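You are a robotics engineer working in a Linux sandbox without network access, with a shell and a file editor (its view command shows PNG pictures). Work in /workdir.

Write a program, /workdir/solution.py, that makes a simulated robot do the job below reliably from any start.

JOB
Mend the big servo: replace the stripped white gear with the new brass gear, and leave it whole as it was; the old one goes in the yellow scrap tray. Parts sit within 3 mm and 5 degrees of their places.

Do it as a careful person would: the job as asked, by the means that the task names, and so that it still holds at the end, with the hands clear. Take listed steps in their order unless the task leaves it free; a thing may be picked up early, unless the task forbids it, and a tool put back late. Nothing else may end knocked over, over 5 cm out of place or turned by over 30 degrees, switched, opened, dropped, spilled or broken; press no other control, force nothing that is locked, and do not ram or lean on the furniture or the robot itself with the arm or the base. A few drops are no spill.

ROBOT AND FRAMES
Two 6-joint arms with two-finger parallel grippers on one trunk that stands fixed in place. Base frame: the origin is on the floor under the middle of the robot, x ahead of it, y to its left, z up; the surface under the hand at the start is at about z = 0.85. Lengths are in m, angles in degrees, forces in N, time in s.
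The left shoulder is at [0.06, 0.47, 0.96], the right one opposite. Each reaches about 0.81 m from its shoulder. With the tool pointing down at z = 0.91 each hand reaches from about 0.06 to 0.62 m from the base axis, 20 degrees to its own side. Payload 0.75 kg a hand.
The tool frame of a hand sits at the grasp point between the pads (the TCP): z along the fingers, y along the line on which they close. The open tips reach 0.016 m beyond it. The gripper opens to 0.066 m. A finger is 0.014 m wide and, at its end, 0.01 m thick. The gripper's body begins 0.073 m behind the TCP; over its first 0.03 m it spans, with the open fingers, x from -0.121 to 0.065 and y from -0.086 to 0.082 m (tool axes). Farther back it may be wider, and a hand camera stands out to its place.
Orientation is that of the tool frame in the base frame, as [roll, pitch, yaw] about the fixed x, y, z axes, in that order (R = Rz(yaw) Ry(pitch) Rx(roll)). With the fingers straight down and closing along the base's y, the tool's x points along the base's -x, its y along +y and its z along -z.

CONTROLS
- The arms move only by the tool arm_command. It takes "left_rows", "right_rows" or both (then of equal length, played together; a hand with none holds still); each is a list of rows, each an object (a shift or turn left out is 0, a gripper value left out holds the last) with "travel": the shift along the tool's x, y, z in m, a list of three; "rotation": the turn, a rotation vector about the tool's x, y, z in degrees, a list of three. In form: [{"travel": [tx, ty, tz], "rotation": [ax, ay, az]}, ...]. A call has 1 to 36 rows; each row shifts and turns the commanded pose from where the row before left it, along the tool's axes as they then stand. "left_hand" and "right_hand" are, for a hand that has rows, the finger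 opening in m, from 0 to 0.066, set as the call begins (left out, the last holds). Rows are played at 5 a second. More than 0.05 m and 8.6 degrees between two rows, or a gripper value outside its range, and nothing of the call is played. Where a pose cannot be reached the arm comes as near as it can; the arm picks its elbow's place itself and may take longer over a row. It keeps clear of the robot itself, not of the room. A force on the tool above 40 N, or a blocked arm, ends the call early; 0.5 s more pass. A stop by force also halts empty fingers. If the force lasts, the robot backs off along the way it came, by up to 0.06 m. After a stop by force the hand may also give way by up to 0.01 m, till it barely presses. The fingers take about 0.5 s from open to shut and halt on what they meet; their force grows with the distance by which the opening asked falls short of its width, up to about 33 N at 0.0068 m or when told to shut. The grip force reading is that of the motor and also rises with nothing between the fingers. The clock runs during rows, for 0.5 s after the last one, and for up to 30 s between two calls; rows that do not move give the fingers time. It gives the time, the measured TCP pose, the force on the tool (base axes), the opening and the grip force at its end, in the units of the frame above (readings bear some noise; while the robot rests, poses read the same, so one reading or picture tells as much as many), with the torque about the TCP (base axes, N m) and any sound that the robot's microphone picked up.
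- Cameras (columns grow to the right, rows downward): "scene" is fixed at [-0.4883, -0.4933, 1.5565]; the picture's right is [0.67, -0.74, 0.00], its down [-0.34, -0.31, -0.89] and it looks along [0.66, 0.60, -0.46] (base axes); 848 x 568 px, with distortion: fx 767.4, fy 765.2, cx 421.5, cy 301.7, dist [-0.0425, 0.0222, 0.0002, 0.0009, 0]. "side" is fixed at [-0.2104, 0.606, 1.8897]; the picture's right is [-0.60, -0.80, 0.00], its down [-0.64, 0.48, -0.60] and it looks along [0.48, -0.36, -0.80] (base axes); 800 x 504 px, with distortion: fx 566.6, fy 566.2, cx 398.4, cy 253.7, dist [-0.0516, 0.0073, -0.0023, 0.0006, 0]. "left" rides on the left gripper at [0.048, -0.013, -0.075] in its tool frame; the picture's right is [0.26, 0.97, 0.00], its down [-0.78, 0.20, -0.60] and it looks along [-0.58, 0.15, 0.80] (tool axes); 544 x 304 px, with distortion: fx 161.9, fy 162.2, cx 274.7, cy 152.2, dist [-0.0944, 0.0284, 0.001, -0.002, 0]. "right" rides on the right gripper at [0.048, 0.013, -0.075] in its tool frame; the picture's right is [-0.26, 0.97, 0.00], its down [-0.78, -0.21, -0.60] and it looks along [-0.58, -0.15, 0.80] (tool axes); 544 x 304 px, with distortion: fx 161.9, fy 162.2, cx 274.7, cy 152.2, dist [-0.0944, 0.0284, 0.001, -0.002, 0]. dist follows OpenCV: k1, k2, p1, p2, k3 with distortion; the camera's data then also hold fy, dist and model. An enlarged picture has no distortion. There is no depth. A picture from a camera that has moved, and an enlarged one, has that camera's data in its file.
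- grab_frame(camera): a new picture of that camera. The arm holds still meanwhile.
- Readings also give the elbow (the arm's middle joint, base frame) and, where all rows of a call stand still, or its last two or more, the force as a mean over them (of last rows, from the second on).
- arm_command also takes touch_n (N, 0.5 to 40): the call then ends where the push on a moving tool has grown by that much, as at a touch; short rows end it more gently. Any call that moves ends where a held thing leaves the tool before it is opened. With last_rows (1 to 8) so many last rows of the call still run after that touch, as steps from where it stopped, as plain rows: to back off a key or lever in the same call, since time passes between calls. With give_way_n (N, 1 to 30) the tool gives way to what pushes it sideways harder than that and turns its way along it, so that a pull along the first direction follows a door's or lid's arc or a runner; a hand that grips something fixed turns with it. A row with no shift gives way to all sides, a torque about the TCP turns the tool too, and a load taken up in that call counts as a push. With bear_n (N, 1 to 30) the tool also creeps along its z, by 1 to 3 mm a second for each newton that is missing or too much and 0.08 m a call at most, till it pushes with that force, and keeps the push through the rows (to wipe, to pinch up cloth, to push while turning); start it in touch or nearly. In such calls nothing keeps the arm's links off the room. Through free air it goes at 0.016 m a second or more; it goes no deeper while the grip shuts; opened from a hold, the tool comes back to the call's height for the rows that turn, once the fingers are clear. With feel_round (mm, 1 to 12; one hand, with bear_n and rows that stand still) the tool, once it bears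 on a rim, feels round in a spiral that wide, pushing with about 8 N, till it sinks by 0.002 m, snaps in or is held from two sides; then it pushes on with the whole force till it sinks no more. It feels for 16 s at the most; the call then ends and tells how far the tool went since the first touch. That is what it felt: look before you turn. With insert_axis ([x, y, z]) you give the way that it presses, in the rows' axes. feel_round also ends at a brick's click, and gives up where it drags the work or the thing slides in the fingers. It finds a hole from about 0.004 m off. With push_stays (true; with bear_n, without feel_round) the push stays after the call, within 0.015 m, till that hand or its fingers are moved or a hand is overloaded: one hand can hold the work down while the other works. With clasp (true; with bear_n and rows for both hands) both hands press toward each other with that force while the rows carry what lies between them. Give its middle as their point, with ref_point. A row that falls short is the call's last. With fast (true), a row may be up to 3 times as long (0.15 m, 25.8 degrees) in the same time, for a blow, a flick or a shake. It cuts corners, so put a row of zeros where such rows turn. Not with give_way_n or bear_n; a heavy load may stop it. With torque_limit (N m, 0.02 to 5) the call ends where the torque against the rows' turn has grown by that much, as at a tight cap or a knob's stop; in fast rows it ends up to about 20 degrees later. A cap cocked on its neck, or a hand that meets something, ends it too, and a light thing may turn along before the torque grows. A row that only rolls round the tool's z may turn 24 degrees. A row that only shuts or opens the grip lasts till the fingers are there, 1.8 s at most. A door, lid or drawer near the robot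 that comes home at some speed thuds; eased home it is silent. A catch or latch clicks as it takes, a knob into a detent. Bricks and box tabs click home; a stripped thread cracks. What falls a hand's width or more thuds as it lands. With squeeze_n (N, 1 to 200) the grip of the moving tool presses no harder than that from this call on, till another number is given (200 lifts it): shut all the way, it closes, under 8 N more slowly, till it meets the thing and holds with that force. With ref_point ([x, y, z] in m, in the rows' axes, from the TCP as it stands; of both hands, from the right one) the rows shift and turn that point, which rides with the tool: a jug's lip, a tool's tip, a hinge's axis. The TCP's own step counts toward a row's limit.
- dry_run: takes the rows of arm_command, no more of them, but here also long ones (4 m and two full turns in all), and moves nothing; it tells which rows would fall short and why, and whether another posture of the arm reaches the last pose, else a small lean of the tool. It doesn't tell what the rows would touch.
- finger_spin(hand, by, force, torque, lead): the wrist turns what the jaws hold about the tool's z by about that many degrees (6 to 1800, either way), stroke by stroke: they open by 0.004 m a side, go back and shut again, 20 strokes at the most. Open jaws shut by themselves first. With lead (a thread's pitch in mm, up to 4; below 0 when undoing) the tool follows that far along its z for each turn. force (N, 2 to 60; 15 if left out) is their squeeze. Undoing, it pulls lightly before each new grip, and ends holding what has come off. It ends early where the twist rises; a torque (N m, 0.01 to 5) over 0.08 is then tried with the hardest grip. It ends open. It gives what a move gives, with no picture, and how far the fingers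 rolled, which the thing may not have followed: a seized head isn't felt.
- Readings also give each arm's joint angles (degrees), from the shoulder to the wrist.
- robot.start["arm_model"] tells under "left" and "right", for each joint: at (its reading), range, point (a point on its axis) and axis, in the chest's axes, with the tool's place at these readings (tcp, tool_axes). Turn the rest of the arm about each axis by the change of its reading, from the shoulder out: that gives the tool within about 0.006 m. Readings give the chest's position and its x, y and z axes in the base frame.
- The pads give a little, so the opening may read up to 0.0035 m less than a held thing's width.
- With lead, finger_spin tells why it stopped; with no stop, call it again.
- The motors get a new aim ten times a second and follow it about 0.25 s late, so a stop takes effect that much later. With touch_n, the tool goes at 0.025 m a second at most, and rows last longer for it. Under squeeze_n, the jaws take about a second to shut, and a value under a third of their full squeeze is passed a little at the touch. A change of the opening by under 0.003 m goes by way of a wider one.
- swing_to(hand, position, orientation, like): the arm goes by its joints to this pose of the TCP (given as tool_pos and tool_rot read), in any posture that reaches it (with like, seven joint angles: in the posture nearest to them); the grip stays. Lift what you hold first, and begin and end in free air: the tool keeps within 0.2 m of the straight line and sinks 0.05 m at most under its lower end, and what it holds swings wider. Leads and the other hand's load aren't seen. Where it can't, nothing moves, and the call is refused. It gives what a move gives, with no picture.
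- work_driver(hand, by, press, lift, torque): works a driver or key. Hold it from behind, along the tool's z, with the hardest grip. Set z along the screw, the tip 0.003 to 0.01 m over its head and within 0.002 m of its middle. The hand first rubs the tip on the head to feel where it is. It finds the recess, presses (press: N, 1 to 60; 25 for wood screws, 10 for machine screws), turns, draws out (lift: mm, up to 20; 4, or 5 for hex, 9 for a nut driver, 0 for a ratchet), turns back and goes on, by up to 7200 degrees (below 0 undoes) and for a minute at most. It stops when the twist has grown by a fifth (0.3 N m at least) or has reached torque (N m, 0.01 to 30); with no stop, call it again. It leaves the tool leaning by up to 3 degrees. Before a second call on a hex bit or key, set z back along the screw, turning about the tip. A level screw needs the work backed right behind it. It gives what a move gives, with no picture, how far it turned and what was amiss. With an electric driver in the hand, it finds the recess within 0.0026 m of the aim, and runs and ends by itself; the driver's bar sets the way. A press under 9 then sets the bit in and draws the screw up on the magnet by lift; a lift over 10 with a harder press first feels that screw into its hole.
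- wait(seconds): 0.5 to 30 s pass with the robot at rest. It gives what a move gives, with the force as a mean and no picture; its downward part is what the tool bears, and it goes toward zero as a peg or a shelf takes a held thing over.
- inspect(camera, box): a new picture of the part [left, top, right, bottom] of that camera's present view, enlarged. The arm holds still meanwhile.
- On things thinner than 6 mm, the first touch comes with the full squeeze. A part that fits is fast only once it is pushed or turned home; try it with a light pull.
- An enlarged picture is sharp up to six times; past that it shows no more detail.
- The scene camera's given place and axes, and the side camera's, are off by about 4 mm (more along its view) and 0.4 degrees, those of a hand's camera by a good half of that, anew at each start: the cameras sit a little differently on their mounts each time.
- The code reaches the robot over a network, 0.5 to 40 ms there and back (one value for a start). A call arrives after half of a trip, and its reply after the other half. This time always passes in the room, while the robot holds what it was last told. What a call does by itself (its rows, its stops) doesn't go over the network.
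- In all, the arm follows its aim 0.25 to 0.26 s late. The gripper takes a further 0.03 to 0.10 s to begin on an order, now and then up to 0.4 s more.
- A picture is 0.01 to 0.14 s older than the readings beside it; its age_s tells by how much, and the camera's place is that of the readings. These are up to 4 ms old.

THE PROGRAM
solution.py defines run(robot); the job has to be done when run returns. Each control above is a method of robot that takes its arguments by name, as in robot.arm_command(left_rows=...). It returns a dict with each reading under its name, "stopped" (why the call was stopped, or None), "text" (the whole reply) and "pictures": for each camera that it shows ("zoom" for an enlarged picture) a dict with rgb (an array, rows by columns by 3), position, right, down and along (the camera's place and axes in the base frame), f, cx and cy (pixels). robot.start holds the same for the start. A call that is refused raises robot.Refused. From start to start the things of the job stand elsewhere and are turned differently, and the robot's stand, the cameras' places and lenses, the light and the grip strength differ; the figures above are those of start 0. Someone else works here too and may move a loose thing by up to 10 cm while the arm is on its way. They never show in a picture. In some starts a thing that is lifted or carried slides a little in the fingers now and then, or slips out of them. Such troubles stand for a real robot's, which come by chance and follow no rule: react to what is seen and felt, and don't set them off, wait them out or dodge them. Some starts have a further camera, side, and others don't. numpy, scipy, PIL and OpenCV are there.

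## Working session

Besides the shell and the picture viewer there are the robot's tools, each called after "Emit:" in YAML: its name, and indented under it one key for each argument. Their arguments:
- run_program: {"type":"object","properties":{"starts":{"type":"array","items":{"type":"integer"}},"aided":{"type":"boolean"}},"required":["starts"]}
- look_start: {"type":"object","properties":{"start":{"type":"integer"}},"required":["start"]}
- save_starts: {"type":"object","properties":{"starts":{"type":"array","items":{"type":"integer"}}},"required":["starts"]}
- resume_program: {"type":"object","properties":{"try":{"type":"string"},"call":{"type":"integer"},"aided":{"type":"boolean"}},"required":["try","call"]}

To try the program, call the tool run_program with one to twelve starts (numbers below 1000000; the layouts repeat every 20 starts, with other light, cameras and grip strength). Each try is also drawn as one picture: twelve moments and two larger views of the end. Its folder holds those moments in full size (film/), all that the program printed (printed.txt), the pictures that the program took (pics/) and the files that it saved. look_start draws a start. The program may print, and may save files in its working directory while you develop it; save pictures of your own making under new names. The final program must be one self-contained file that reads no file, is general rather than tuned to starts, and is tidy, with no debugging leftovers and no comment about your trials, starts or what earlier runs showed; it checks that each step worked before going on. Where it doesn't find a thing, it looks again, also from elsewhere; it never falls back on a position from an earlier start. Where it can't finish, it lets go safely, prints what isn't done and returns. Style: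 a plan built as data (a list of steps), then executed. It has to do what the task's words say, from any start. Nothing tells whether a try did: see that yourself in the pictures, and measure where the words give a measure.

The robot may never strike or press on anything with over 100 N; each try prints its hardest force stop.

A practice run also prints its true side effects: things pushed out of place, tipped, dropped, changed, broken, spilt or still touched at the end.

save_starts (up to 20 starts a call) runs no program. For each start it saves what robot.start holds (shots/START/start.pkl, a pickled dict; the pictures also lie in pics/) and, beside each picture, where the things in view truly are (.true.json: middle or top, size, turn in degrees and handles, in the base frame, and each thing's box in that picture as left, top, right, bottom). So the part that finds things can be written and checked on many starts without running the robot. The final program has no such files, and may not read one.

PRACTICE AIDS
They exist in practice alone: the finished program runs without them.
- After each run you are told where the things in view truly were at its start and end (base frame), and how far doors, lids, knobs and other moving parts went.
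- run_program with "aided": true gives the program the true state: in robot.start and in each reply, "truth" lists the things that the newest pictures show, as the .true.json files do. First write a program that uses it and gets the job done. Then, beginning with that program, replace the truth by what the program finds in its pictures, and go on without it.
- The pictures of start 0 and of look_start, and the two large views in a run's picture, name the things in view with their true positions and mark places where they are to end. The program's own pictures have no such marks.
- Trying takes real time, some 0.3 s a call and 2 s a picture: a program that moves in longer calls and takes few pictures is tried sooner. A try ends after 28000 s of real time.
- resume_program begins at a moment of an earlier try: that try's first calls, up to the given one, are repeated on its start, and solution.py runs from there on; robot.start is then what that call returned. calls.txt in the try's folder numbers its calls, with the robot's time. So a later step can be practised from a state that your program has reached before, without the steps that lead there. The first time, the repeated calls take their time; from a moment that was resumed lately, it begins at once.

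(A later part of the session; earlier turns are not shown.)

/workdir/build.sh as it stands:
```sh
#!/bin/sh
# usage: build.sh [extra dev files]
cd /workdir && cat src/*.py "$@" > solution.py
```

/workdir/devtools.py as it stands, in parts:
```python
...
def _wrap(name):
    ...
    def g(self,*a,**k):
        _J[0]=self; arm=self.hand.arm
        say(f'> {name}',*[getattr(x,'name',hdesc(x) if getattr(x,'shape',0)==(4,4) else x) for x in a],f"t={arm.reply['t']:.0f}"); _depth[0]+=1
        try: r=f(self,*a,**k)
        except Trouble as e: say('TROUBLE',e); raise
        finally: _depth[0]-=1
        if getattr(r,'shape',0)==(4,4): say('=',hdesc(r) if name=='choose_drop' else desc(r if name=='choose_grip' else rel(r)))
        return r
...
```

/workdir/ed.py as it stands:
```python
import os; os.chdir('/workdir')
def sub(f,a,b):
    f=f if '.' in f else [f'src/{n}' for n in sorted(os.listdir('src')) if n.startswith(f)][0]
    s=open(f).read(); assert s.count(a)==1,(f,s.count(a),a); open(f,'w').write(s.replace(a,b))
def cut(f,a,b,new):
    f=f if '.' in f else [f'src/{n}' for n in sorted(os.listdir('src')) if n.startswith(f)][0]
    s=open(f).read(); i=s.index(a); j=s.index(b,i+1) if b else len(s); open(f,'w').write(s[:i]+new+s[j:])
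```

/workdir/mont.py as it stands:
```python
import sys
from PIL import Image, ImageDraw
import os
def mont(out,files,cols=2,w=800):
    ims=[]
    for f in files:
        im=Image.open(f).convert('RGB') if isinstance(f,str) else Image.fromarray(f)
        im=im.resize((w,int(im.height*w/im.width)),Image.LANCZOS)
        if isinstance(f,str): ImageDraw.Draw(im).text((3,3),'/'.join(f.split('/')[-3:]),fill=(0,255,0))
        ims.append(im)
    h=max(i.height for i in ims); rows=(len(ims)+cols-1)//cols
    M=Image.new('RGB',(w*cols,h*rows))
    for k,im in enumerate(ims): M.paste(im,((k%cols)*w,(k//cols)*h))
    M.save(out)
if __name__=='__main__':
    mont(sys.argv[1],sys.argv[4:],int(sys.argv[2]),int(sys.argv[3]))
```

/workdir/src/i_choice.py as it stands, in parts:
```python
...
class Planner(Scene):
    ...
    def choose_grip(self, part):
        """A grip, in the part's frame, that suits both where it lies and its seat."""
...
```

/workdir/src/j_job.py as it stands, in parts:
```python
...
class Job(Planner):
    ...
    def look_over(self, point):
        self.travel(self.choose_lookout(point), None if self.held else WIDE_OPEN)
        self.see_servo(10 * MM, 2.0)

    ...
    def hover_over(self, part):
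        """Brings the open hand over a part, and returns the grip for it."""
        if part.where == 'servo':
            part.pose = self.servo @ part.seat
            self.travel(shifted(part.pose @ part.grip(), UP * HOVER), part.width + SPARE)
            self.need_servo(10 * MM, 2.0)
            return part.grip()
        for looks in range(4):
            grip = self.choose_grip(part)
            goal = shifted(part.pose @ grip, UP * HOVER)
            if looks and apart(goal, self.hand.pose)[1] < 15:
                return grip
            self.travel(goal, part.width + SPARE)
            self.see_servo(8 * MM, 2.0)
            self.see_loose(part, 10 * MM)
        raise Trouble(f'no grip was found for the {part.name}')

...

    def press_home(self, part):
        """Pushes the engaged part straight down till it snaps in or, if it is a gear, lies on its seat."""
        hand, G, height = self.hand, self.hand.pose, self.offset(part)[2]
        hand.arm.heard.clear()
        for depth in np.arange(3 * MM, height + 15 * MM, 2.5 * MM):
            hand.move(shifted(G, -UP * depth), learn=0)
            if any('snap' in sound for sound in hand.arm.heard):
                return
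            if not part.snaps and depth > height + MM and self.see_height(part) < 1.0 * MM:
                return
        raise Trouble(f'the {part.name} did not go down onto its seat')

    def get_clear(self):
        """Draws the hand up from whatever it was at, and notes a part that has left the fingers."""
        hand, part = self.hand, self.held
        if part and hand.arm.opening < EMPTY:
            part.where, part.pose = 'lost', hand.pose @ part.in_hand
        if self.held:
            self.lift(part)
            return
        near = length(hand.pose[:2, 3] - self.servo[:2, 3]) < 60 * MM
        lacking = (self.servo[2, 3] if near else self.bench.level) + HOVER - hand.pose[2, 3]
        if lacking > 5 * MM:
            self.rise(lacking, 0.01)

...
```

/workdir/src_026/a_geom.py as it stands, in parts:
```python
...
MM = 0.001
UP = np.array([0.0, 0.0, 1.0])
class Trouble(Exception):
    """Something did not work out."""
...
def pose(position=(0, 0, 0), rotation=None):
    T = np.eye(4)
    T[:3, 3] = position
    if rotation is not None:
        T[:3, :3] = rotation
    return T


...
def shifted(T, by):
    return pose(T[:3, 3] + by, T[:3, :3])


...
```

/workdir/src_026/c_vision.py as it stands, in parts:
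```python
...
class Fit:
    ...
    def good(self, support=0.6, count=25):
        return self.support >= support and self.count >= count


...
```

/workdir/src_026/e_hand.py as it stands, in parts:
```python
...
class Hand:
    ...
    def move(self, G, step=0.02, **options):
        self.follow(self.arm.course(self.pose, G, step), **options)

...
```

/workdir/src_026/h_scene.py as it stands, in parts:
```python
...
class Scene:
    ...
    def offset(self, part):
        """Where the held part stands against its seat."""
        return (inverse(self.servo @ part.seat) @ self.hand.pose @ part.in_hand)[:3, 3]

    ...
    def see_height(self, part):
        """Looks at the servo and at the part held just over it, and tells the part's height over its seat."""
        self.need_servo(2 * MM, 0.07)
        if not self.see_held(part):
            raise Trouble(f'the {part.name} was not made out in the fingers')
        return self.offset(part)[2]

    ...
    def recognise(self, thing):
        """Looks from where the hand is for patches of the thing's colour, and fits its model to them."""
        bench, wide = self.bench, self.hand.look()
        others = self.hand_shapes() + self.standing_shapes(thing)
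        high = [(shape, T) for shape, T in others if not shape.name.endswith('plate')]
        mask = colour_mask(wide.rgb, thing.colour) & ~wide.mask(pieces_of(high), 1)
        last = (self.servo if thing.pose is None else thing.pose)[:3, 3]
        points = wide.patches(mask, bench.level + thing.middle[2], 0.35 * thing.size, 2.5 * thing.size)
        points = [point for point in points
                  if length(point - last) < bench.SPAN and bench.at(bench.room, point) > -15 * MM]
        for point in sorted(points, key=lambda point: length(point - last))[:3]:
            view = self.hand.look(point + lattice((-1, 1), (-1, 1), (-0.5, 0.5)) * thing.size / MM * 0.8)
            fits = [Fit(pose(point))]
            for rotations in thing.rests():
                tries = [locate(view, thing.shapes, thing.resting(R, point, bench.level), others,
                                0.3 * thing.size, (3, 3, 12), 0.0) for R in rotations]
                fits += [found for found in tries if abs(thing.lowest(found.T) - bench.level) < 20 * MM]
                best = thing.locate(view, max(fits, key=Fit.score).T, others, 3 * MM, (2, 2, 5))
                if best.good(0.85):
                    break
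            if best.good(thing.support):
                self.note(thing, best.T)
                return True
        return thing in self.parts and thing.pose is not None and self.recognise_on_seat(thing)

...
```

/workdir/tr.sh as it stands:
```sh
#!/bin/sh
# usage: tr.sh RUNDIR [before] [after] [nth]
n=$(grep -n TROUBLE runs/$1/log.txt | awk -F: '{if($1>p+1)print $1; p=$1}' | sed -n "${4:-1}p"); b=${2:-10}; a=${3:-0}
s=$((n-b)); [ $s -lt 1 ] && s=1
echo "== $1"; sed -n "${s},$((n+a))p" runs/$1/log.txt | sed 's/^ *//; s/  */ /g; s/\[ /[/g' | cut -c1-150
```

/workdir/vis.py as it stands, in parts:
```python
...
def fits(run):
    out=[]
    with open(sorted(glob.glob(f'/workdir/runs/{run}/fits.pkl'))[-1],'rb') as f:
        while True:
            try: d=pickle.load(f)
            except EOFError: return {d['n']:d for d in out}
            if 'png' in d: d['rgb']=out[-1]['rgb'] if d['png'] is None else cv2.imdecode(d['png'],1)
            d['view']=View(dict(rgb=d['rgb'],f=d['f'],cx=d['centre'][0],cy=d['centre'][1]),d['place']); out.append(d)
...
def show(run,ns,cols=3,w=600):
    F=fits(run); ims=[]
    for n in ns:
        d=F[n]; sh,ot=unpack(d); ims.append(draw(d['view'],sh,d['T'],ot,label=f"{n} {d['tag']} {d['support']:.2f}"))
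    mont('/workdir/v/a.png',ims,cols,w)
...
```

```bash
cd /workdir && python3 - <<'E'
from ed import *
sub('h_','if best.good(0.85):','if best.good(thing.support + 0.1):')
cut('j_','    def press_home','    def get_clear','''    def press_home(self, part):
        """Pushes the engaged part straight down till it snaps in or is seen to lie on its seat."""
        hand, G, height = self.hand, self.hand.pose, self.offset(part)[2]
        hand.arm.heard.clear()
        for depth in np.arange(3 * MM, height + 15 * MM, 2.5 * MM):
            hand.move(shifted(G, -UP * depth), learn=0)
            if any('snap' in sound for sound in hand.arm.heard):
                return
            if depth > height + (11 if part.snaps else 1) * MM and self.see_height(part) < 1.0 * MM:
                return
        raise Trouble(f'the {part.name} did not go down onto its seat')

''')
sub('j_','''        for looks in range(4):
            grip = self.choose_grip(part)
''','''        for looks in range(4):
            try:
                grip = self.choose_grip(part)
            except Trouble:
                part.where = 'lost'
                self.look_over(part.pose[:3, 3])
                raise
''')
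sub('devtools.py',"getattr(x,'shape',0)==(4,4) else x) for x in a]","getattr(x,'shape',0)==(4,4) and name!='choose_spot' else '' if name=='choose_spot' else x) for x in a]")
E
./build.sh devtools.py; cat slides.py; cat > summ.py <<'E'
import sys,glob,re
for d in sorted(glob.glob(f'/workdir/runs/{sys.argv[1]}_*'),key=lambda d:int(d.split('start')[1])):
    try: L=open(d+'/log.txt').read().split('\n')
    except OSError: continue
    rc=[int(L[i+1].split()[1]) for i,l in enumerate(L) if '> travel' in l and 'easiest' in L[i+1]]
    t=re.findall(r't=(\d+)','\n'.join(L))[-1]
    P=[l for l in open(d+'/printed.txt').read().split('\n') if l.strip()]
    push=max([float(l.split()[1]) for l in L if l.strip().startswith('push')]+[0])
    print(d.split('start')[1],f't{t} route{max(rc)} push{push:.0f}',' | '.join(p.replace('Trying again: ','')[:60] for p in P)[:260])
E
python3 summ.py 026
```

```text
import sys,glob,re,numpy as np
for f in sorted(glob.glob(f'runs/{sys.argv[1]}*/log.txt')):
    last=None;ctx=''
    for i,l in enumerate(open(f)):
        if l.strip().startswith('> '): 
            ctx=l.strip()[:28]
            if l.strip().startswith('> take'): last=None
        m=re.search(r'@held (.*) w([\d.]+) grip \[(.*?)\] \[(.*?)\]',l)
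        if m:
            v=np.array([float(x) for x in (m[3]+' '+m[4]).split()]); w=float(m[2])
            if last is not None and last[0]==m[1]:
                d=v-last[1]
                if np.linalg.norm(d[:3])>(float(sys.argv[2]) if len(sys.argv)>2 else 1.5) or np.linalg.norm(d[3:])>4 or abs(w-last[2])>1: print(f.split('/')[1],i+1,m[1],ctx,'dw %.1f'%(w-last[2]),d.round(1))
            last=(m[1],v,w)
100 t315 route35 push0 The servo is mended.
101 t320 route146 push0 The servo is mended.
104 t318 route71 push0 The servo is mended.
105 t295 route93 push0 The servo is mended.
107 t343 route79 push0 The servo is mended.
108 t314 route101 push11 The servo is mended.
109 t404 route208 push0 the horn did not go down onto its seat. | The servo is mended.
110 t152 route81 push0 the brass gear is not where it was last seen. | there is no room for the hand. | there is no room for the hand. | there is no room for the hand. | there is no room for the hand. | there is no room for the hand. | there is no room for the hand. | there is no ro
111 t338 route40 push11 The servo is mended.
112 t349 route64 push12 The servo is mended.
115 t265 route1107 push0 the cover is not where it was last seen. | there is no room for the hand. | there is no room for the hand. | there is no room for the hand. | there is no room for the hand. | there is no room for the hand. | there is no room for the hand. | there is no room fo
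116 t357 route95 push0 The servo is mended.
```

Emit:
run_program:
  starts: [110,115,109,117,118,119,106,103,123,129,133,135]
  aided: true

```text
start 110: the program ran to its end; ended at 339 s after 300 calls; force stops 0; side effects: none; picture: runs/027_start110/film.png
truly, at the start (base frame, m): new brass gear middle [0.428, -0.024, 0.858], turned 38.0 degrees; black gear cover middle [0.355, 0.13, 0.912], turned -90.0 degrees; red servo horn middle [0.355, 0.111, 0.934], turned -90.0 degrees; scrap tray top [0.345, -0.1, 0.854], turned -90.0 degrees; yellow scrap tray middle [0.345, -0.1, 0.862], turned -90.0 degrees; aa battery middle [0.42, -0.29, 0.857], turned -77.0 degrees; big servo leaflet middle [0.39, 0.502, 0.983], turned -92.0 degrees; camera tripod middle [0.755, 0.112, 1.115], turned -39.0 degrees; wire cutters middle [0.603, 0.102, 0.855], turned -21.0 degrees; wire cutters handle middle [0.602, 0.134, 0.856], turned to -0.0 degrees (shut 0.0, open 22.0)
truly, at the end (base frame, m): new brass gear middle [0.355, 0.131, 0.908], turned 6.0 degrees; black gear cover middle [0.355, 0.13, 0.912], turned -90.0 degrees; red servo horn middle [0.355, 0.111, 0.934], turned -90.0 degrees; stripped white gear middle [0.345, -0.083, 0.862], turned -62.0 degrees; scrap tray top [0.345, -0.1, 0.854], turned -90.0 degrees; yellow scrap tray middle [0.345, -0.1, 0.862], turned -90.0 degrees; aa battery middle [0.42, -0.29, 0.857], turned -77.0 degrees; wire cutters middle [0.603, 0.102, 0.855], turned -21.0 degrees; wire cutters handle middle [0.602, 0.134, 0.856], turned to -0.0 degrees (shut 0.0, open 22.0); big servo leaflet middle [0.39, 0.502, 0.983], turned -92.0 degrees; camera tripod middle [0.755, 0.112, 1.115], turned -39.0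 degrees
truly, parts that move: wire cutters handle turns from 0 (shut) to 22 (open) degrees: -0 at the start, -0 to -0 on the way, -0 at the end
The servo is mended.

start 115: the program ran to its end; ended at 660 s after 546 calls; force stops 0; side effects: none; picture: runs/027_start115/film.png
truly, at the start (base frame, m): new brass gear middle [0.354, 0.085, 0.858], turned 18.0 degrees; black gear cover middle [0.405, 0.08, 0.912], turned -90.0 degrees; red servo horn middle [0.405, 0.061, 0.934], turned -90.0 degrees; scrap tray top [0.395, -0.15, 0.854], turned -90.0 degrees; yellow scrap tray middle [0.395, -0.15, 0.862], turned -90.0 degrees; big servo leaflet middle [0.424, 0.442, 0.983], turned -94.0 degrees; aa battery middle [0.47, -0.34, 0.857], turned -77.0 degrees; wire cutters middle [0.653, 0.052, 0.855], turned -21.0 degrees; wire cutters handle middle [0.652, 0.084, 0.856], turned to -0.0 degrees (shut 0.0, open 22.0)
truly, at the end (base frame, m): 
truly, parts that move: wire cutters handle turns from 0 (shut) to 22 (open) degrees: -0 at the start, -0 to -0 on the way, -0 at the end
Trying again: the brass gear is not where it was last seen.
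Trying again: the brass gear has left the fingers.
Trying again: the left arm stopped: stopped in row 2 (left hand): the held thing left the tool; the commanded pose is now the measured one.
Trying again: the left arm stopped: stopped in row 9 (left hand): the held thing left the tool; the commanded pose is now the measured one.
Trying again: the brass gear does not sit right.
Trying again: the brass gear does not sit right.
Trying again: the brass gear does not sit right.
Trying again: the brass gear does not sit right.
The brass gear sits badly in the fingers; setting it down for a new grip.
Trying again: the brass gear is not where it was last seen.
Stopped: the brass gear could not be brought to the servo. Not done: fit the brass gear; put the cover back; put the horn back; take the hand away.

start 109: the program ran to its end; ended at 366 s after 285 calls; force stops 0; side effects: none; picture: runs/027_start109/film.png
truly, at the start (base frame, m): new brass gear middle [0.419, -0.038, 0.858], turned 143.0 degrees; black gear cover middle [0.455, 0.08, 0.912], turned -90.0 degrees; red servo horn middle [0.455, 0.061, 0.934], turned -90.0 degrees; scrap tray top [0.445, -0.15, 0.854], turned -90.0 degrees; yellow scrap tray middle [0.445, -0.15, 0.862], turned -90.0 degrees; big servo leaflet middle [0.474, 0.449, 0.983], turned -94.0 degrees; aa battery middle [0.52, -0.34, 0.857], turned -77.0 degrees
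truly, at the end (base frame, m): new brass gear middle [0.455, 0.081, 0.908], turned 114.0 degrees; black gear cover middle [0.455, 0.08, 0.912], turned -90.0 degrees; red servo horn middle [0.455, 0.061, 0.934], turned -90.0 degrees; stripped white gear middle [0.447, -0.143, 0.862], turned -48.0 degrees; scrap tray top [0.445, -0.15, 0.854], turned -90.0 degrees; yellow scrap tray middle [0.445, -0.15, 0.862], turned -90.0 degrees; wire cutters middle [0.703, 0.052, 0.855], turned -21.0 degrees; wire cutters handle middle [0.702, 0.084, 0.856], turned to -0.0 degrees (shut 0.0, open 22.0); big servo leaflet middle [0.474, 0.449, 0.983], turned -94.0 degrees; aa battery middle [0.52, -0.34, 0.857], turned -77.0 degrees; camera tripod middle [0.855, 0.062, 1.115], turned -39.0 degrees
truly, parts that move: wire cutters handle turns from 0 (shut) to 22 (open) degrees: -0 at the start, -0 to -0 on the way, -0 at the end
The servo is mended.

start 117: the program ran to its end; ended at 371 s after 301 calls; force stops 0; side effects: none; picture: runs/027_start117/film.png
truly, at the start (base frame, m): new brass gear middle [0.348, -0.01, 0.858], turned -56.0 degrees; black gear cover middle [0.405, 0.08, 0.912], turned -90.0 degrees; red servo horn middle [0.405, 0.061, 0.934], turned -90.0 degrees; scrap tray top [0.395, -0.15, 0.854], turned -90.0 degrees; yellow scrap tray middle [0.395, -0.15, 0.862], turned -90.0 degrees; aa battery middle [0.47, -0.34, 0.857], turned -77.0 degrees; big servo leaflet middle [0.449, 0.47, 0.983], turned -90.0 degrees
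truly, at the end (base frame, m): new brass gear middle [0.405, 0.081, 0.908], turned -54.0 degrees; black gear cover middle [0.405, 0.08, 0.912], turned -90.0 degrees; red servo horn middle [0.405, 0.061, 0.934], turned -90.0 degrees; stripped white gear middle [0.388, -0.134, 0.863], turned -69.0 degrees; scrap tray top [0.395, -0.15, 0.854], turned -90.0 degrees; yellow scrap tray middle [0.395, -0.15, 0.862], turned -90.0 degrees; aa battery middle [0.47, -0.34, 0.857], turned -77.0 degrees; wire cutters middle [0.653, 0.052, 0.855], turned -21.0 degrees; wire cutters handle middle [0.652, 0.084, 0.856], turned to -0.0 degrees (shut 0.0, open 22.0); big servo leaflet middle [0.449, 0.47, 0.983], turned -90.0 degrees; camera tripod middle [0.805, 0.062, 1.115], turned -39.0 degrees
truly, parts that move: wire cutters handle turns from 0 (shut) to 22 (open) degrees: -0 at the start, -0 to -0 on the way, -0 at the end
The servo is mended.

start 118: the program ran to its end; ended at 434 s after 348 calls; force stops 0; side effects: none; picture: runs/027_start118/film.png
truly, at the start (base frame, m): new brass gear middle [0.28, 0.225, 0.858], turned -133.0 degrees; black gear cover middle [0.355, 0.18, 0.912], turned -90.0 degrees; red servo horn middle [0.355, 0.161, 0.934], turned -90.0 degrees; scrap tray top [0.345, -0.05, 0.854], turned -90.0 degrees; yellow scrap tray middle [0.345, -0.05, 0.862], turned -90.0 degrees; big servo leaflet middle [0.365, 0.564, 0.983], turned -89.0 degrees; aa battery middle [0.42, -0.24, 0.857], turned -77.0 degrees; wire cutters handle middle [0.602, 0.184, 0.856], turned to -0.0 degrees (shut 0.0, open 22.0); wire cutters middle [0.603, 0.152, 0.855], turned -21.0 degrees; camera tripod middle [0.755, 0.162, 1.115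], turned -39.0 degrees
truly, at the end (base frame, m): new brass gear middle [0.355, 0.181, 0.908], turned -162.0 degrees; black gear cover middle [0.355, 0.18, 0.912], turned -90.0 degrees; red servo horn middle [0.355, 0.161, 0.934], turned -90.0 degrees; stripped white gear middle [0.343, -0.048, 0.862], turned -59.0 degrees; scrap tray top [0.345, -0.05, 0.854], turned -90.0 degrees; yellow scrap tray middle [0.345, -0.05, 0.862], turned -90.0 degrees; wire cutters middle [0.603, 0.152, 0.855], turned -21.0 degrees; wire cutters handle middle [0.602, 0.184, 0.856], turned to -0.0 degrees (shut 0.0, open 22.0); aa battery middle [0.42, -0.24, 0.857], turned -77.0 degrees; big servo leaflet middle [0.365, 0.564, 0.983], turned -89.0 degrees; camera tripod middle [0.755, 0.162, 1.115], turned -39.0 degrees
truly, parts that move: wire cutters handle turns from 0 (shut) to 22 (open) degrees: -0 at the start, -0 to -0 on the way, -0 at the end
Trying again: the cover is not where it was last seen.
The servo is mended.

start 119: the program ran to its end; ended at 311 s after 268 calls; force stops 0; side effects: none; picture: runs/027_start119/film.png
truly, at the start (base frame, m): new brass gear middle [0.457, 0.126, 0.858], turned 54.0 degrees; black gear cover middle [0.355, 0.08, 0.912], turned -90.0 degrees; red servo horn middle [0.355, 0.061, 0.934], turned -90.0 degrees; scrap tray top [0.345, -0.15, 0.854], turned -90.0 degrees; yellow scrap tray middle [0.345, -0.15, 0.862], turned -90.0 degrees; big servo leaflet middle [0.38, 0.469, 0.983], turned -89.0 degrees; aa battery middle [0.42, -0.34, 0.857], turned -77.0 degrees; wire cutters handle middle [0.602, 0.084, 0.856], turned to -0.0 degrees (shut 0.0, open 22.0); wire cutters middle [0.603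, 0.052, 0.855], turned -21.0 degrees; camera tripod middle [0.755, 0.062, 1.115], turned -39.0 degrees
truly, at the end (base frame, m): new brass gear middle [0.355, 0.081, 0.908], turned 30.0 degrees; black gear cover middle [0.355, 0.08, 0.912], turned -90.0 degrees; red servo horn middle [0.355, 0.061, 0.934], turned -90.0 degrees; stripped white gear middle [0.343, -0.14, 0.863], turned -80.0 degrees; scrap tray top [0.344, -0.15, 0.854], turned -90.0 degrees; yellow scrap tray middle [0.344, -0.15, 0.862], turned -90.0 degrees; aa battery middle [0.42, -0.34, 0.857], turned -77.0 degrees; wire cutters middle [0.603, 0.052, 0.855], turned -21.0 degrees; wire cutters handle middle [0.602, 0.084, 0.856], turned to -0.0 degrees (shut 0.0, open 22.0); big servo leaflet middle [0.38, 0.469, 0.983], turned -89.0 degrees; camera tripod middle [0.755, 0.062, 1.115], turned -39.0 degrees
truly, parts that move: wire cutters handle turns from 0 (shut) to 22 (open) degrees: -0 at the start, -0 to -0 on the way, -0 at the end
The servo is mended.

start 106: the program ran to its end; ended at 358 s after 272 calls; force stops 0; side effects: none; picture: runs/027_start106/film.png
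truly, at the start (base frame, m): new brass gear middle [0.431, 0.279, 0.858], turned 177.0 degrees; black gear cover middle [0.355, 0.18, 0.912], turned -90.0 degrees; red servo horn middle [0.355, 0.161, 0.934], turned -90.0 degrees; scrap tray top [0.345, -0.05, 0.854], turned -90.0 degrees; big servo leaflet middle [0.399, 0.57, 0.983], turned -90.0 degrees; aa battery middle [0.42, -0.24, 0.857], turned -77.0 degrees; camera tripod middle [0.755, 0.162, 1.115], turned -39.0 degrees; wire cutters handle middle [0.602, 0.184, 0.856], turned to -0.0 degrees (shut 0.0, open 22.0); wire cutters middle [0.603, 0.152, 0.855], turned -21.0 degrees
truly, at the end (base frame, m): new brass gear middle [0.355, 0.181, 0.908], turned 7.0 degrees; black gear cover middle [0.355, 0.18, 0.912], turned -90.0 degrees; red servo horn middle [0.355, 0.161, 0.934], turned -90.0 degrees; stripped white gear middle [0.346, -0.05, 0.862], turned -62.0 degrees; scrap tray top [0.345, -0.05, 0.854], turned -90.0 degrees; yellow scrap tray middle [0.345, -0.05, 0.862], turned -90.0 degrees; wire cutters middle [0.603, 0.152, 0.855], turned -21.0 degrees; wire cutters handle middle [0.602, 0.184, 0.856], turned to -0.0 degrees (shut 0.0, open 22.0); aa battery middle [0.42, -0.24, 0.857], turned -77.0 degrees; big servo leaflet middle [0.399, 0.57, 0.983], turned -90.0 degrees; camera tripod middle [0.755, 0.162, 1.115], turned -39.0 degrees
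truly, parts that move: wire cutters handle turns from 0 (shut) to 22 (open) degrees: -0 at the start, -0 to -0 on the way, -0 at the end
The servo is mended.

start 103: the program ran to its end; ended at 605 s after 378 calls; force stops 0; side effects: none; picture: runs/027_start103/film.png
truly, at the start (base frame, m): new brass gear middle [0.372, -0.057, 0.858], turned -18.0 degrees; black gear cover middle [0.405, 0.08, 0.912], turned -90.0 degrees; red servo horn middle [0.405, 0.061, 0.934], turned -90.0 degrees; scrap tray top [0.395, -0.15, 0.854], turned -90.0 degrees; yellow scrap tray middle [0.395, -0.15, 0.862], turned -90.0 degrees; aa battery middle [0.47, -0.34, 0.857], turned -77.0 degrees; big servo leaflet middle [0.422, 0.445, 0.983], turned -88.0 degrees
truly, at the end (base frame, m): new brass gear middle [0.405, 0.081, 0.908], turned -69.0 degrees; black gear cover middle [0.409, 0.08, 0.913], turned -99.0 degrees; red servo horn middle [0.49, 0.128, 0.858], turned 1.0 degrees; stripped white gear middle [0.394, -0.141, 0.862], turned -64.0 degrees; scrap tray top [0.395, -0.15, 0.854], turned -90.0 degrees; yellow scrap tray middle [0.395, -0.15, 0.862], turned -90.0 degrees; aa battery middle [0.47, -0.34, 0.857], turned -77.0 degrees; big servo leaflet middle [0.379, 0.459, 0.983], turned -100.0 degrees; wire cutters middle [0.653, 0.052, 0.855], turned -21.0 degrees; wire cutters handle middle [0.652, 0.084, 0.856], turned to -0.0 degrees (shut 0.0, open 22.0)
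truly, parts that move: wire cutters handle turns from 0 (shut) to 22 (open) degrees: -0 at the start, -0 to -0 on the way, -0 at the end
Trying again: the left arm stopped: stopped in row 3 (left hand): the arm was blocked (hand on something outside); the commanded pose is now the measured one.
Trying again: the servo was not made out.
Trying again: the servo was not made out.
Trying again: the servo was not made out.
Trying again: the servo was not made out.
Trying again: the servo was not made out.
Trying again: the servo was not made out.
Trying again: the servo was not made out.
Trying again: the servo was not made out.
Trying again: the servo was not made out.
Stopped: the horn could not be brought to the servo. Not done: put the horn back; take the hand away.

start 123: the program ran to its end; ended at 333 s after 292 calls; force stops 0; side effects: none; picture: runs/027_start123/film.png
truly, at the start (base frame, m): new brass gear middle [0.372, -0.057, 0.858], turned -18.0 degrees; black gear cover middle [0.405, 0.08, 0.912], turned -90.0 degrees; red servo horn middle [0.405, 0.061, 0.934], turned -90.0 degrees; scrap tray top [0.395, -0.15, 0.854], turned -90.0 degrees; yellow scrap tray middle [0.395, -0.15, 0.862], turned -90.0 degrees; big servo leaflet middle [0.422, 0.445, 0.983], turned -88.0 degrees; aa battery middle [0.47, -0.34, 0.857], turned -77.0 degrees; wire cutters middle [0.653, 0.052, 0.855], turned -21.0 degrees; wire cutters handle middle [0.652, 0.084, 0.856], turned to -0.0 degrees (shut 0.0, open 22.0)
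truly, at the end (base frame, m): new brass gear middle [0.405, 0.081, 0.908], turned -54.0 degrees; black gear cover middle [0.405, 0.08, 0.912], turned -90.0 degrees; red servo horn middle [0.405, 0.061, 0.934], turned -90.0 degrees; stripped white gear middle [0.403, -0.152, 0.863], turned -66.0 degrees; scrap tray top [0.395, -0.15, 0.854], turned -90.0 degrees; yellow scrap tray middle [0.395, -0.15, 0.862], turned -90.0 degrees; aa battery middle [0.47, -0.34, 0.857], turned -77.0 degrees; wire cutters middle [0.653, 0.052, 0.855], turned -21.0 degrees; big servo leaflet middle [0.422, 0.445, 0.983], turned -88.0 degrees; wire cutters handle middle [0.652, 0.084, 0.856], turned to -0.0 degrees (shut 0.0, open 22.0); camera tripod middle [0.805, 0.062, 1.115], turned -39.0 degrees
truly, parts that move: wire cutters handle turns from 0 (shut) to 22 (open) degrees: -0 at the start, -0 to -0 on the way, -0 at the end
The servo is mended.

start 129: the program ran to its end; ended at 343 s after 281 calls; force stops 0; side effects: none; picture: runs/027_start129/film.png
truly, at the start (base frame, m): new brass gear middle [0.419, -0.038, 0.858], turned 143.0 degrees; black gear cover middle [0.455, 0.08, 0.912], turned -90.0 degrees; red servo horn middle [0.455, 0.061, 0.934], turned -90.0 degrees; scrap tray top [0.445, -0.15, 0.854], turned -90.0 degrees; yellow scrap tray middle [0.445, -0.15, 0.862], turned -90.0 degrees; aa battery middle [0.52, -0.34, 0.857], turned -77.0 degrees; big servo leaflet middle [0.474, 0.449, 0.983], turned -94.0 degrees
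truly, at the end (base frame, m): new brass gear middle [0.455, 0.081, 0.908], turned 114.0 degrees; black gear cover middle [0.455, 0.08, 0.912], turned -90.0 degrees; red servo horn middle [0.455, 0.061, 0.934], turned -90.0 degrees; stripped white gear middle [0.455, -0.148, 0.863], turned -69.0 degrees; scrap tray top [0.445, -0.15, 0.854], turned -90.0 degrees; yellow scrap tray middle [0.445, -0.15, 0.862], turned -90.0 degrees; wire cutters middle [0.703, 0.052, 0.855], turned -21.0 degrees; big servo leaflet middle [0.474, 0.449, 0.983], turned -94.0 degrees; wire cutters handle middle [0.702, 0.084, 0.856], turned to -0.0 degrees (shut 0.0, open 22.0); aa battery middle [0.52, -0.34, 0.857], turned -77.0 degrees; camera tripod middle [0.855, 0.062, 1.115], turned -39.0 degrees
truly, parts that move: wire cutters handle turns from 0 (shut) to 22 (open) degrees: -0 at the start, -0 to -0 on the way, -0 at the end
The servo is mended.

start 133: the program ran to its end; ended at 411 s after 361 calls; force stops 0; side effects: none; picture: runs/027_start133/film.png
truly, at the start (base frame, m): new brass gear middle [0.431, -0.05, 0.858], turned 19.0 degrees; black gear cover middle [0.455, 0.08, 0.912], turned -90.0 degrees; red servo horn middle [0.455, 0.061, 0.934], turned -90.0 degrees; scrap tray top [0.445, -0.15, 0.854], turned -90.0 degrees; yellow scrap tray middle [0.445, -0.15, 0.862], turned -90.0 degrees; big servo leaflet middle [0.47, 0.472, 0.983], turned -90.0 degrees; aa battery middle [0.52, -0.34, 0.857], turned -77.0 degrees
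truly, at the end (base frame, m): new brass gear middle [0.455, 0.081, 0.908], turned -18.0 degrees; black gear cover middle [0.455, 0.08, 0.912], turned -90.0 degrees; red servo horn middle [0.455, 0.061, 0.934], turned -89.0 degrees; stripped white gear middle [0.441, -0.144, 0.863], turned -109.0 degrees; scrap tray top [0.445, -0.15, 0.854], turned -90.0 degrees; yellow scrap tray middle [0.445, -0.15, 0.862], turned -90.0 degrees; wire cutters middle [0.703, 0.052, 0.855], turned -21.0 degrees; wire cutters handle middle [0.702, 0.084, 0.856], turned to -0.0 degrees (shut 0.0, open 22.0); aa battery middle [0.52, -0.34, 0.857], turned -77.0 degrees; big servo leaflet middle [0.47, 0.472, 0.983], turned -90.0 degrees
truly, parts that move: wire cutters handle turns from 0 (shut) to 22 (open) degrees: -0 at the start, -0 to -0 on the way, -0 at the end
Trying again: the left arm stopped: stopped in row 1 (left hand): the held thing left the tool; the commanded pose is now the measured one.
The servo is mended.

start 135: the program ran to its end; ended at 400 s after 295 calls; force stops 0; side effects: none; picture: runs/027_start135/film.png
truly, at the start (base frame, m): new brass gear middle [0.354, 0.085, 0.858], turned 18.0 degrees; black gear cover middle [0.405, 0.08, 0.912], turned -90.0 degrees; red servo horn middle [0.405, 0.061, 0.934], turned -90.0 degrees; scrap tray top [0.395, -0.15, 0.854], turned -90.0 degrees; yellow scrap tray middle [0.395, -0.15, 0.862], turned -90.0 degrees; big servo leaflet middle [0.424, 0.442, 0.983], turned -94.0 degrees; aa battery middle [0.47, -0.34, 0.857], turned -77.0 degrees; wire cutters middle [0.653, 0.052, 0.855], turned -21.0 degrees
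truly, at the end (base frame, m): new brass gear middle [0.405, 0.081, 0.908], turned -78.0 degrees; black gear cover middle [0.405, 0.08, 0.912], turned -90.0 degrees; red servo horn middle [0.405, 0.061, 0.934], turned -90.0 degrees; stripped white gear middle [0.406, -0.15, 0.863], turned -70.0 degrees; scrap tray top [0.398, -0.149, 0.854], turned -90.0 degrees; yellow scrap tray middle [0.398, -0.149, 0.862], turned -90.0 degrees; aa battery middle [0.47, -0.34, 0.857], turned -77.0 degrees; wire cutters middle [0.653, 0.052, 0.855], turned -21.0 degrees; big servo leaflet middle [0.424, 0.442, 0.983], turned -94.0 degrees; wire cutters handle middle [0.652, 0.084, 0.856], turned to -0.0 degrees (shut 0.0, open 22.0); camera tripod middle [0.805, 0.062, 1.115], turned -39.0 degrees
truly, parts that move: wire cutters handle turns from 0 (shut) to 22 (open) degrees: -0 at the start, -0 to -0 on the way, -0 at the end
The servo is mended.
```

```bash
cd /workdir; python3 summ.py 027; python3 slides.py 027; grep -nE 'TRUE|TROUBLE|HEARD|STOPPED|> (take|put_on|set_down|scrap|lift|engage|let_go|find |recognise)' runs/027_start115/log.txt | sed 's/  */ /g; s/\[ /[/g' | cut -c1-110 | awk -F: '{k=$2; if(k!=p)print; p=k}' | sed -n '25,100p'
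```

```text
103 t596 route4789 push10 the left arm stopped: stopped in row 3 (left hand): the arm  | the servo was not made out. | the servo was not made out. | the servo was not made out. | the servo was not made out. | the servo was not made out. | the servo was not made out. | the servo was not
106 t352 route41 push0 The servo is mended.
109 t358 route255 push0 The servo is mended.
110 t333 route33 push10 The servo is mended.
115 t643 route2423 push13 the brass gear is not where it was last seen. | the brass gear has left the fingers. | the left arm stopped: stopped in row 2 (left hand): the held | the left arm stopped: stopped in row 9 (left hand): the held | the brass gear does not sit right. | the brass 
117 t366 route2690 push0 The servo is mended.
118 t429 route293 push0 the cover is not where it was last seen. | The servo is mended.
119 t306 route49 push0 The servo is mended.
123 t328 route164 push0 The servo is mended.
129 t335 route346 push0 The servo is mended.
133 t404 route102 push0 the left arm stopped: stopped in row 1 (left hand): the held | The servo is mended.
135 t395 route2293 push0 The servo is mended.
027_start103 98 horn > travel [85.1 50.0 -8.9] h0 dw 0.0 [  0.7  -0.2  -2.8   2.3   0.6 -11.2]
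027_start103 199 white gear > travel [  -7.1 -237.2   39 dw 0.0 [ 1.2  0.2 -1.8 -2.4  2.3  1.1]
027_start103 700 horn > travel [85.2 50.2 -7.7] h0 dw -0.4 [  1.    0.   -5.6   2.1   0.6 -10.5]
027_start106 246 brass gear > travel [-0.2  5.5 55.2] h9 dw -0.3 [-0.2 -0.1 -0.2  1.6 -0.3  3.8]
027_start106 344 cover > travel [  0.0  13.6  58.9] dw 0.0 [ 0.2  0.  -3.1 -0.1 -4.   0. ]
027_start115 91 horn > travel [84.1 30.0 -8.2] h0 dw -0.5 [ 0.9 -0.3 -4.1 -1.4  1.4 11.3]
027_start115 136 cover > travel [-85.0 -92.1  -3.7] dw 0.0 [ 0.  -0.1 -1.9  0.3 -2.9  0. ]
027_start115 257 brass gear > lift brass gear t=202 dw -24.8 [0. 0. 0. 0. 0. 0.]
027_start115 1015 brass gear > lift brass gear t=602 dw 0.0 [-0.4  0.6  3.9 -0.6 -1.4 -0.2]
027_start115 1024 brass gear > travel [  0.6   2.8  48.8] dw 0.0 [-0.1  0.5  3.2 -0.5  0.5 -0.2]
027_start115 1036 brass gear > travel [-83.9  15.6 -17.4] dw 0.0 [ 0.   0.4  3.1 -0.3  0.2 -0.1]
027_start118 193 white gear > travel [  -7.3 -236.2   26 dw 0.1 [-1.5  0.1 -2.8 -0.2  1.6  0.2]
027_start118 464 cover > travel [  0.1  12.9  57.6] dw 0.0 [ 0.  -0.1 -1.9 -0.1 -1.9  0.1]
027_start123 201 white gear > travel [  -8.1 -233.5   41 dw 0.0 [ 3.3 -1.   6.   2.9 -0.3  1.2]
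027_start129 438 horn > travel [  0.4 -19.9  54.1] dw 0.0 [ 0.7  0.1 -3.  -0.7  0.8  0.4]
027_start135 190 white gear > travel [  -7.0 -237.5   39 dw 0.0 [ 0.9 -0.2 -1.6  0.1  0.5  0.2]
139: > let_go cover bench t=119
143: TRUE black gear cover [-84.0 -78.0 -38.0] yaw -90.0 tilt 0
146: > take white gear t=125
150: TRUE stripped white gear [0.0 1.0 8.0] yaw -90.0 tilt 0
161: > lift white gear t=140
176: > scrap white gear t=152
183: TRUE plywood sheet [358.0 -374.0 -49.0] yaw -74.0 tilt 0
195: > let_go white gear lost 0.01 t=165
199: TRUE stripped white gear [-8.0 -240.0 -38.0] yaw -86.0 tilt 0
201: > take brass gear t=170
216: TRUE new brass gear [-75.0 49.0 -42.0] yaw 19.0 tilt 0
220: TROUBLE the brass gear is not where it was last seen
222: > find brass gear t=189
223: > recognise brass gear t=189
228: > take brass gear t=189
255: > lift brass gear t=202
258: TROUBLE the brass gear has left the fingers
259: STOPPED stopped in row 2 (left hand): the held thing left the tool; the commanded pose is now the measure
260: > find brass gear t=206
261: > recognise brass gear t=206
266: > take brass gear t=206
297: > lift brass gear t=222
303: > put_on brass gear t=224
306: STOPPED stopped in row 9 (left hand): the held thing left the tool; the commanded pose is now the measure
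307: TROUBLE the left arm stopped: stopped in row 9 (left hand): the held thing left the tool; the commanded p
309: > find brass gear t=228
310: > recognise brass gear t=228
311: TRUE new brass gear [-48.0 -14.0 -38.0] yaw 136.0 tilt 161
324: > recognise brass gear t=233
329: > take brass gear t=233
368: > lift brass gear t=256
374: > put_on brass gear t=259
397: > engage brass gear [0.0 0.0 0.0] t=274
436: > let_go brass gear askew t=296
440: TRUE new brass gear [0.0 1.0 15.0] yaw 42.0 tilt 176
445: TROUBLE the brass gear does not sit right
447: > take brass gear t=306
474: > lift brass gear t=318
490: > put_on brass gear t=330
511: > engage brass gear [0.0 0.0 0.0] t=338
548: > engage brass gear [0.0 0.0 0.0] t=359
610: > let_go brass gear askew t=390
618: TROUBLE the brass gear does not sit right
620: > take brass gear t=399
648: > lift brass gear t=410
664: > put_on brass gear t=422
685: > engage brass gear [0.0 0.0 0.0] t=430
748: > engage brass gear [0.0 0.0 0.0] t=464
791: > engage brass gear [0.0 0.0 0.0] t=483
835: > let_go brass gear askew t=508
843: TROUBLE the brass gear does not sit right
845: > take brass gear t=518
877: > lift brass gear t=533
893: > put_on brass gear t=545
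920: > engage brass gear [0.0 0.0 0.0] t=557
959: > let_go brass gear askew t=576
967: TROUBLE the brass gear does not sit right
969: > take brass gear t=586
1001: > lift brass gear t=602
1016: > put_on brass gear t=613
1025: > set_down brass gear t=616
1040: > let_go brass gear bench t=632
1048: > take brass gear t=641
1060: TROUBLE the brass gear is not where it was last seen
1061: TROUBLE the brass gear could not be brought to the servo
```

```bash
cd /workdir && ./tr.sh 027_start133 14 22 | grep -v '~ miss'; ./tr.sh 027_start103 22 12 | grep -v '~ miss'
```

```text
== 027_start133
#61 brass 0.93 n239 e0.40 d [0.2 -0.1 -0.0] [0.1 0.0 -0.1] at [-26.1 -131.5 -49.9] [-0.5 0.2 24.1]
#62 brass 0.95 n240 e0.41 d [0.2 -0.2 -0.0] [0.0 -0.0 -4.1] at [-26.1 -131.5 -50.0] [-0.5 0.2 24.1]
#63 brass 0.58 n147 e0.46 d [0.1 0.7 0.4] [0.2 0.7 2.5] at [-26.5 -130.7 -49.5] [-0.5 0.9 22.7]
@held brass gear w25.6 grip [3.2 -0.3 2.4] [0.1 -9.2 0.2] off [-26.1 -132.6 -50.3] [-0.5 0.2 24.1] F [-13.1, 17.2, 1.1]
> lift brass gear t=158
#64 brass 0.85 n159 e0.41 d [-0.1 -0.1 -0.0] [-0.2 0.2 -0.2] at [-26.7 -131.3 -25.8] [0.3 0.9 23.7]
#65 brass 0.83 n151 e0.36 d [-0.1 -0.0 -0.0] [-0.1 0.1 -4.1] at [-26.7 -131.3 -25.8] [0.4 0.9 23.8]
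#66 brass 0.81 n150 e0.35 d [-0.1 -0.0 -0.0] [-0.1 0.1 3.9] at [-26.7 -131.3 -25.8] [0.3 0.9 23.8]
@held brass gear w25.6 grip [3.2 -0.3 2.3] [-0.2 -9.0 0.1] off [-26.7 -132.4 -26.1] [0.3 0.9 23.7] F [0.2, 1.6, -9.0]
> put_on brass gear t=162
> travel [-0.3 8.3 52.0] h90 l-29 t=162
easiest 14 #10/20
STOPPED stopped in row 1 (left hand): the held thing left the tool; the commanded pose is now the measured one
TROUBLE the left arm stopped: stopped in row 1 (left hand): the held thing left the tool; the commanded pose is now the measured one
TROUBLE the left arm stopped: stopped in row 1 (left hand): the held thing left the tool; the commanded pose is now the measured one
> find brass gear t=165
> recognise brass gear t=165
#67 brass 0.94 n189 e0.44 d [-0.4 2.4 -1.1] [-0.2 0.2 4.5] at [-24.1 -131.2 -51.1] [-0.2 0.1 28.2]
#68 brass 0.91 n184 e0.44 d [-0.0 -0.0 -0.0] [0.1 0.0 -0.0] at [-24.1 -131.2 -51.1] [-0.1 0.2 28.1]
#69 brass 0.94 n188 e0.46 d [-0.0 0.1 0.0] [0.1 0.1 -4.0] at [-24.1 -131.2 -51.1] [-0.2 0.2 28.2]
#70 brass 0.94 n189 e0.44 d [-0.0 0.0 0.0] [-0.0 0.0 4.0] at [-24.1 -131.2 -51.1] [-0.2 0.2 28.2]
> take brass gear t=165
> choose_grip brass gear t=165
easiest 5 #170/330
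= [0.0 0.0 7.0] [110.4 110.4 -29.6]
> travel [-24.1 -131.2 2.0] h118 l-30 0.0415 t=165
easiest 1 #0/20
#71 servo 0.91 n508 e0.27 d [-0.5 -0.4 -1.8] [-0.3 0.2 0.1] 
#72 brass 0.95 n263 e0.37 d [0.3 -0.0 -0.1] [-0.2 -0.3 -0.1] at [-23.8 -131.1 -50.1] [-0.3 -0.2 28.0]
#73 brass 0.95 n266 e0.37 d [0.3 -0.1 -0.1] [-0.1 -0.3 -4.1] at [-23.8 -131.1 -50.1] [-0.3 -0.2 28.0]
#74 brass 0.95 n265 e0.37 d [0.3 -0.0 -0.1] [-0.1 -0.3 3.9] at [-23.8 -131.1 -50.1] [-0.3 -0.1 28.0]
> choose_grip brass gear t=168
easiest 5 #170/330
= [0.0 0.0 7.0] [110.4 110.4 -29.6]
== 027_start103
HEARD heard: snap
> let_go cover askew t=419
TRUE black gear cover [0.0 0.0 12.0] yaw -90.0 tilt 0
#217 servo 0.38 n120 e0.52 d [1.7 0.1 3.8] [0.1 0.2 -0.5] 
#218 servo 0.49 n154 e0.44 d [2.6 -0.0 2.4] [0.1 2.3 0.3] 
#219 cover 0.96 n451 e0.24 d [0.0 0.6 -1.1] [0.1 -0.2 0.4] at [0.1 -0.1 0.1] [0.1 -0.2 0.6]
> shift horn servo t=424
> take horn t=426
> choose_grip horn t=426
easiest 23 #169/330
= [0.0 0.0 7.0] [122.0 -122.0 10.7]
> travel [86.5 49.8 2.0] h0 l10 0.0465 t=426
easiest 3072 #6/20
HEARD heard: pop
STOPPED stopped in row 3 (left hand): the arm was blocked (hand on something outside); the commanded pose is now the measured one
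TROUBLE the left arm stopped: stopped in row 3 (left hand): the arm was blocked (hand on something outside); the commanded pose is now the measured on
TROUBLE the left arm stopped: stopped in row 3 (left hand): the arm was blocked (hand on something outside); the commanded pose is now the measured on
> take horn t=440
> choose_grip horn t=440
easiest 17 #169/330
= [0.0 0.0 7.0] [122.0 -122.0 10.7]
> travel [86.5 49.8 2.0] h0 l10 0.0465 t=440
easiest 394 #5/20
TRUE black gear cover [4.0 0.0 13.0] yaw -99.0 tilt 1
#220 servo 0.52 n148 e0.47 d [-11.1 1.1 -4.1] [-1.0 5.2 -5.7] 
#221 servo 0.45 n142 e0.52 d [-3.7 4.8 0.5] [-5.6 3.1 0.6] 
```

```bash
cd /workdir && python3 slides.py 026 | head; python3 slides.py 025 | head -5; python3 - <<'E'
from vis import *
s=pickle.load(open('shots/0/start.pkl','rb')); m=s['arm_model']['left']
print(np.array(m['range']).tolist(), np.array(m['at'])); print(np.array(m['point'])*1000, np.array(m['tcp'])*1000)
show('027_start115',[n for n,d in fits('027_start115').items() if d['tag']=='brass' and 95<n<135][::5][:6],3,560)
E
sed -n '309,345p' runs/027_start115/log.txt | grep -v '~' | cut -c1-130
```

```text
026_start107 141 cover > travel [-85.1 -22.2  -4.5] dw 0.0 [ 0.2  0.  -2.6 -0.1 -1.8 -0.3]
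026_start107 359 cover > lift cover t=242 dw 0.0 [ 0.9 -0.1 -5.6  0.4 -5.1  0.3]
026_start109 426 cover > engage cover [ 0.0  0.0  0 dw -0.1 [ 0.1  0.2 -2.  -1.6 -2.7 -0.5]
026_start111 183 white gear > travel [  -8.1 -234.6   28 dw 0.0 [-0.7  0.  -2.4 -0.3  0.7 -0.1]
026_start112 134 cover > travel [ -65.0 -141.9   -3 dw 0.0 [ 0.2 -0.  -2.1  0.2 -2.4 -0.1]
026_start112 250 brass gear > lift brass gear t=170 dw 0.0 [-0.9  0.  -1.8 -0.3 -0.2  0. ]
026_start112 259 brass gear > travel [-0.2  6.5 56.7] h9 dw 0.0 [-0.8  0.  -1.6 -0.1  0.7  0.1]
026_start112 386 cover > travel [  0.0  13.2  58.8] dw 0.0 [-0.4 -0.  -1.5  0.1 -4.2  0. ]
026_start115 286 brass gear > travel [-0.4  6.6 53.6] h9 dw -1.3 [-0.3  0.  -0.5 -2.4  0.1 -4.9]
025_start43 137 cover > travel [85.0 -2.2 -2.7] h- dw 0.0 [ 0.3 -0.2 -2.4  1.  -2.4  0.3]
[[-175.0, 175.0], [-104.0, 70.0], [0.0, 0.0], [2.0, 178.0], [-175.0, 175.0], [-105.0, 126.0], [-175.0, 175.0]] [36.92 -8.63  0.00 92.42  0.05 96.78 36.84]
[[ 60.00 470.00 -48.00]
 [ 60.00 470.00   0.00]
 [ 60.00 470.00   0.00]
 [ 71.10 461.70 305.50]
 [230.10 342.20 327.20]
 [309.50 282.50 338.00]
 [308.70 283.10 233.30]] [ 307.90  283.60  138.30]
  > find brass gear t=228
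   > recognise brass gear t=228
    TRUE new brass gear [-48.0 -14.0 -38.0] yaw 136.0 tilt 161
    #94 brass 0.19 n38 e0.53 d [ 5.8 10.5 -0.3] [-1.9 -1.9  0.9] at [  5.8  11.6   0.0] [-1.9 -1.9  0.9]
    #95 brass 0.19 n42 e0.55 d [ 3.3  8.6  3.4] [-2.2  0.1 -3.7] at [ 2.7  9.9  3.7] [-2.2 -0.0  0.3]
    #96 brass 0.16 n34 e0.50 d [  1.9  10.0   3.1] [ 1.5  1.6  2.2] at [  2.6  10.9   3.4] [ 1.6  1.5 -1.8]
    #97 brass 0.17 n36 e0.62 d [ -3.3   5.3 -10.7] [-5.5  5.6 -1.3] at [-3.3  6.4  8.6] [-5.5  5.6 -1.3]
    #98 brass 0.17 n38 e0.57 d [-2.7  6.1 -7.4] [ 1.6 -2.6  4.5] at [-3.1  7.0 11.9] [ 1.7 -2.5  8.5]
    #99 brass 0.11 n25 e0.41 d [-3.8  4.8 -1.5] [ 1.8 -5.6 -1.0] at [-3.5  6.2 17.8] [ 1.6 -5.6 -5.0]
   > look_over [ 0.4  0.1  0.9] t=228
    easiest 2 #40/88
    > travel [-90.3  20.6 142.9] h-180 l-10 0.066 t=228
     easiest 7 #0/20
    #100 servo 0.88 n244 e0.33 d [-0.4  2.7 -1.8] [ 0.2 -0.7  0.6] 
   > recognise brass gear t=233
    #101 brass 0.73 n125 e0.53 d [ 1.4 -0.9  1.9] [-7.1 -0.1  3.5] at [-47.3 -13.3 -48.1] [ -5.0  -6.5 106.5]
    #102 brass 0.82 n144 e0.59 d [ 0.0 -0.4  0.5] [-2.3  0.3  0.8] at [-47.0 -13.2 -47.6] [ -7.0  -8.4 107.1]
    #103 brass 0.81 n139 e0.60 d [ 0.0 -0.4  0.5] [-2.3  0.4 -3.3] at [-47.0 -13.2 -47.6] [ -6.9  -8.4 107.1]
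    #104 brass 0.82 n147 e0.63 d [ 0.0 -0.5  0.0] [-2.3 -0.1  5.0] at [-46.8 -13.2 -48.1] [ -6.6  -8.7 107.4]
  > take brass gear t=233
   > choose_grip brass gear t=233
    easiest 49 #168/330
   = [ 0.0  0.0  7.0] [122.0 122.0 -10.7]
   > travel [-47.9 -13.5   2.9] h-162 l-19 0.0415 t=233
    easiest 10 #0/20
   #105 servo 0.88 n113 e0.38 d [ 1.6 -1.1  1.9] [-0.5 -0.3 -0.2] 
   #106 brass 0.71 n137 e0.56 d [-0.5 -1.2 -2.8] [-2.3  1.2  1.9] at [-45.1 -13.1 -51.6] [ -9.5  -9.9 109.0]
   #107 brass 0.70 n128 e0.54 d [-0.6 -1.1 -2.8] [-2.0  1.5 -2.2] at [-45.1 -13.2 -51.6] [ -9.6  -9.5 109.0]
   #108 brass 0.47 n92 e0.64 d [ 0.2 -1.8 -3.6] [ 0.5  2.5 -5.5] at [-44.5 -12.4 -52.3] [-7.6 -6.7 97.7]
   > choose_grip brass gear t=238
    easiest 57 #157/330
   = [ 0.0  0.0  7.0] [122.0 122.0 -10.7]
   #109 brass 0.80 n224 e0.44 d [-1.3 -1.4 -1.1] [-4.7  2.1 -1.8] at [-43.4 -14.2 -49.6] [-13.2 -13.0  94.7]
   #110 brass 0.79 n224 e0.45 d [-1.4 -1.2 -1.0] [-4.4  2.3 -5.7] at [-43.4 -14.2 -49.5] [-13.1 -12.8  94.8]
```

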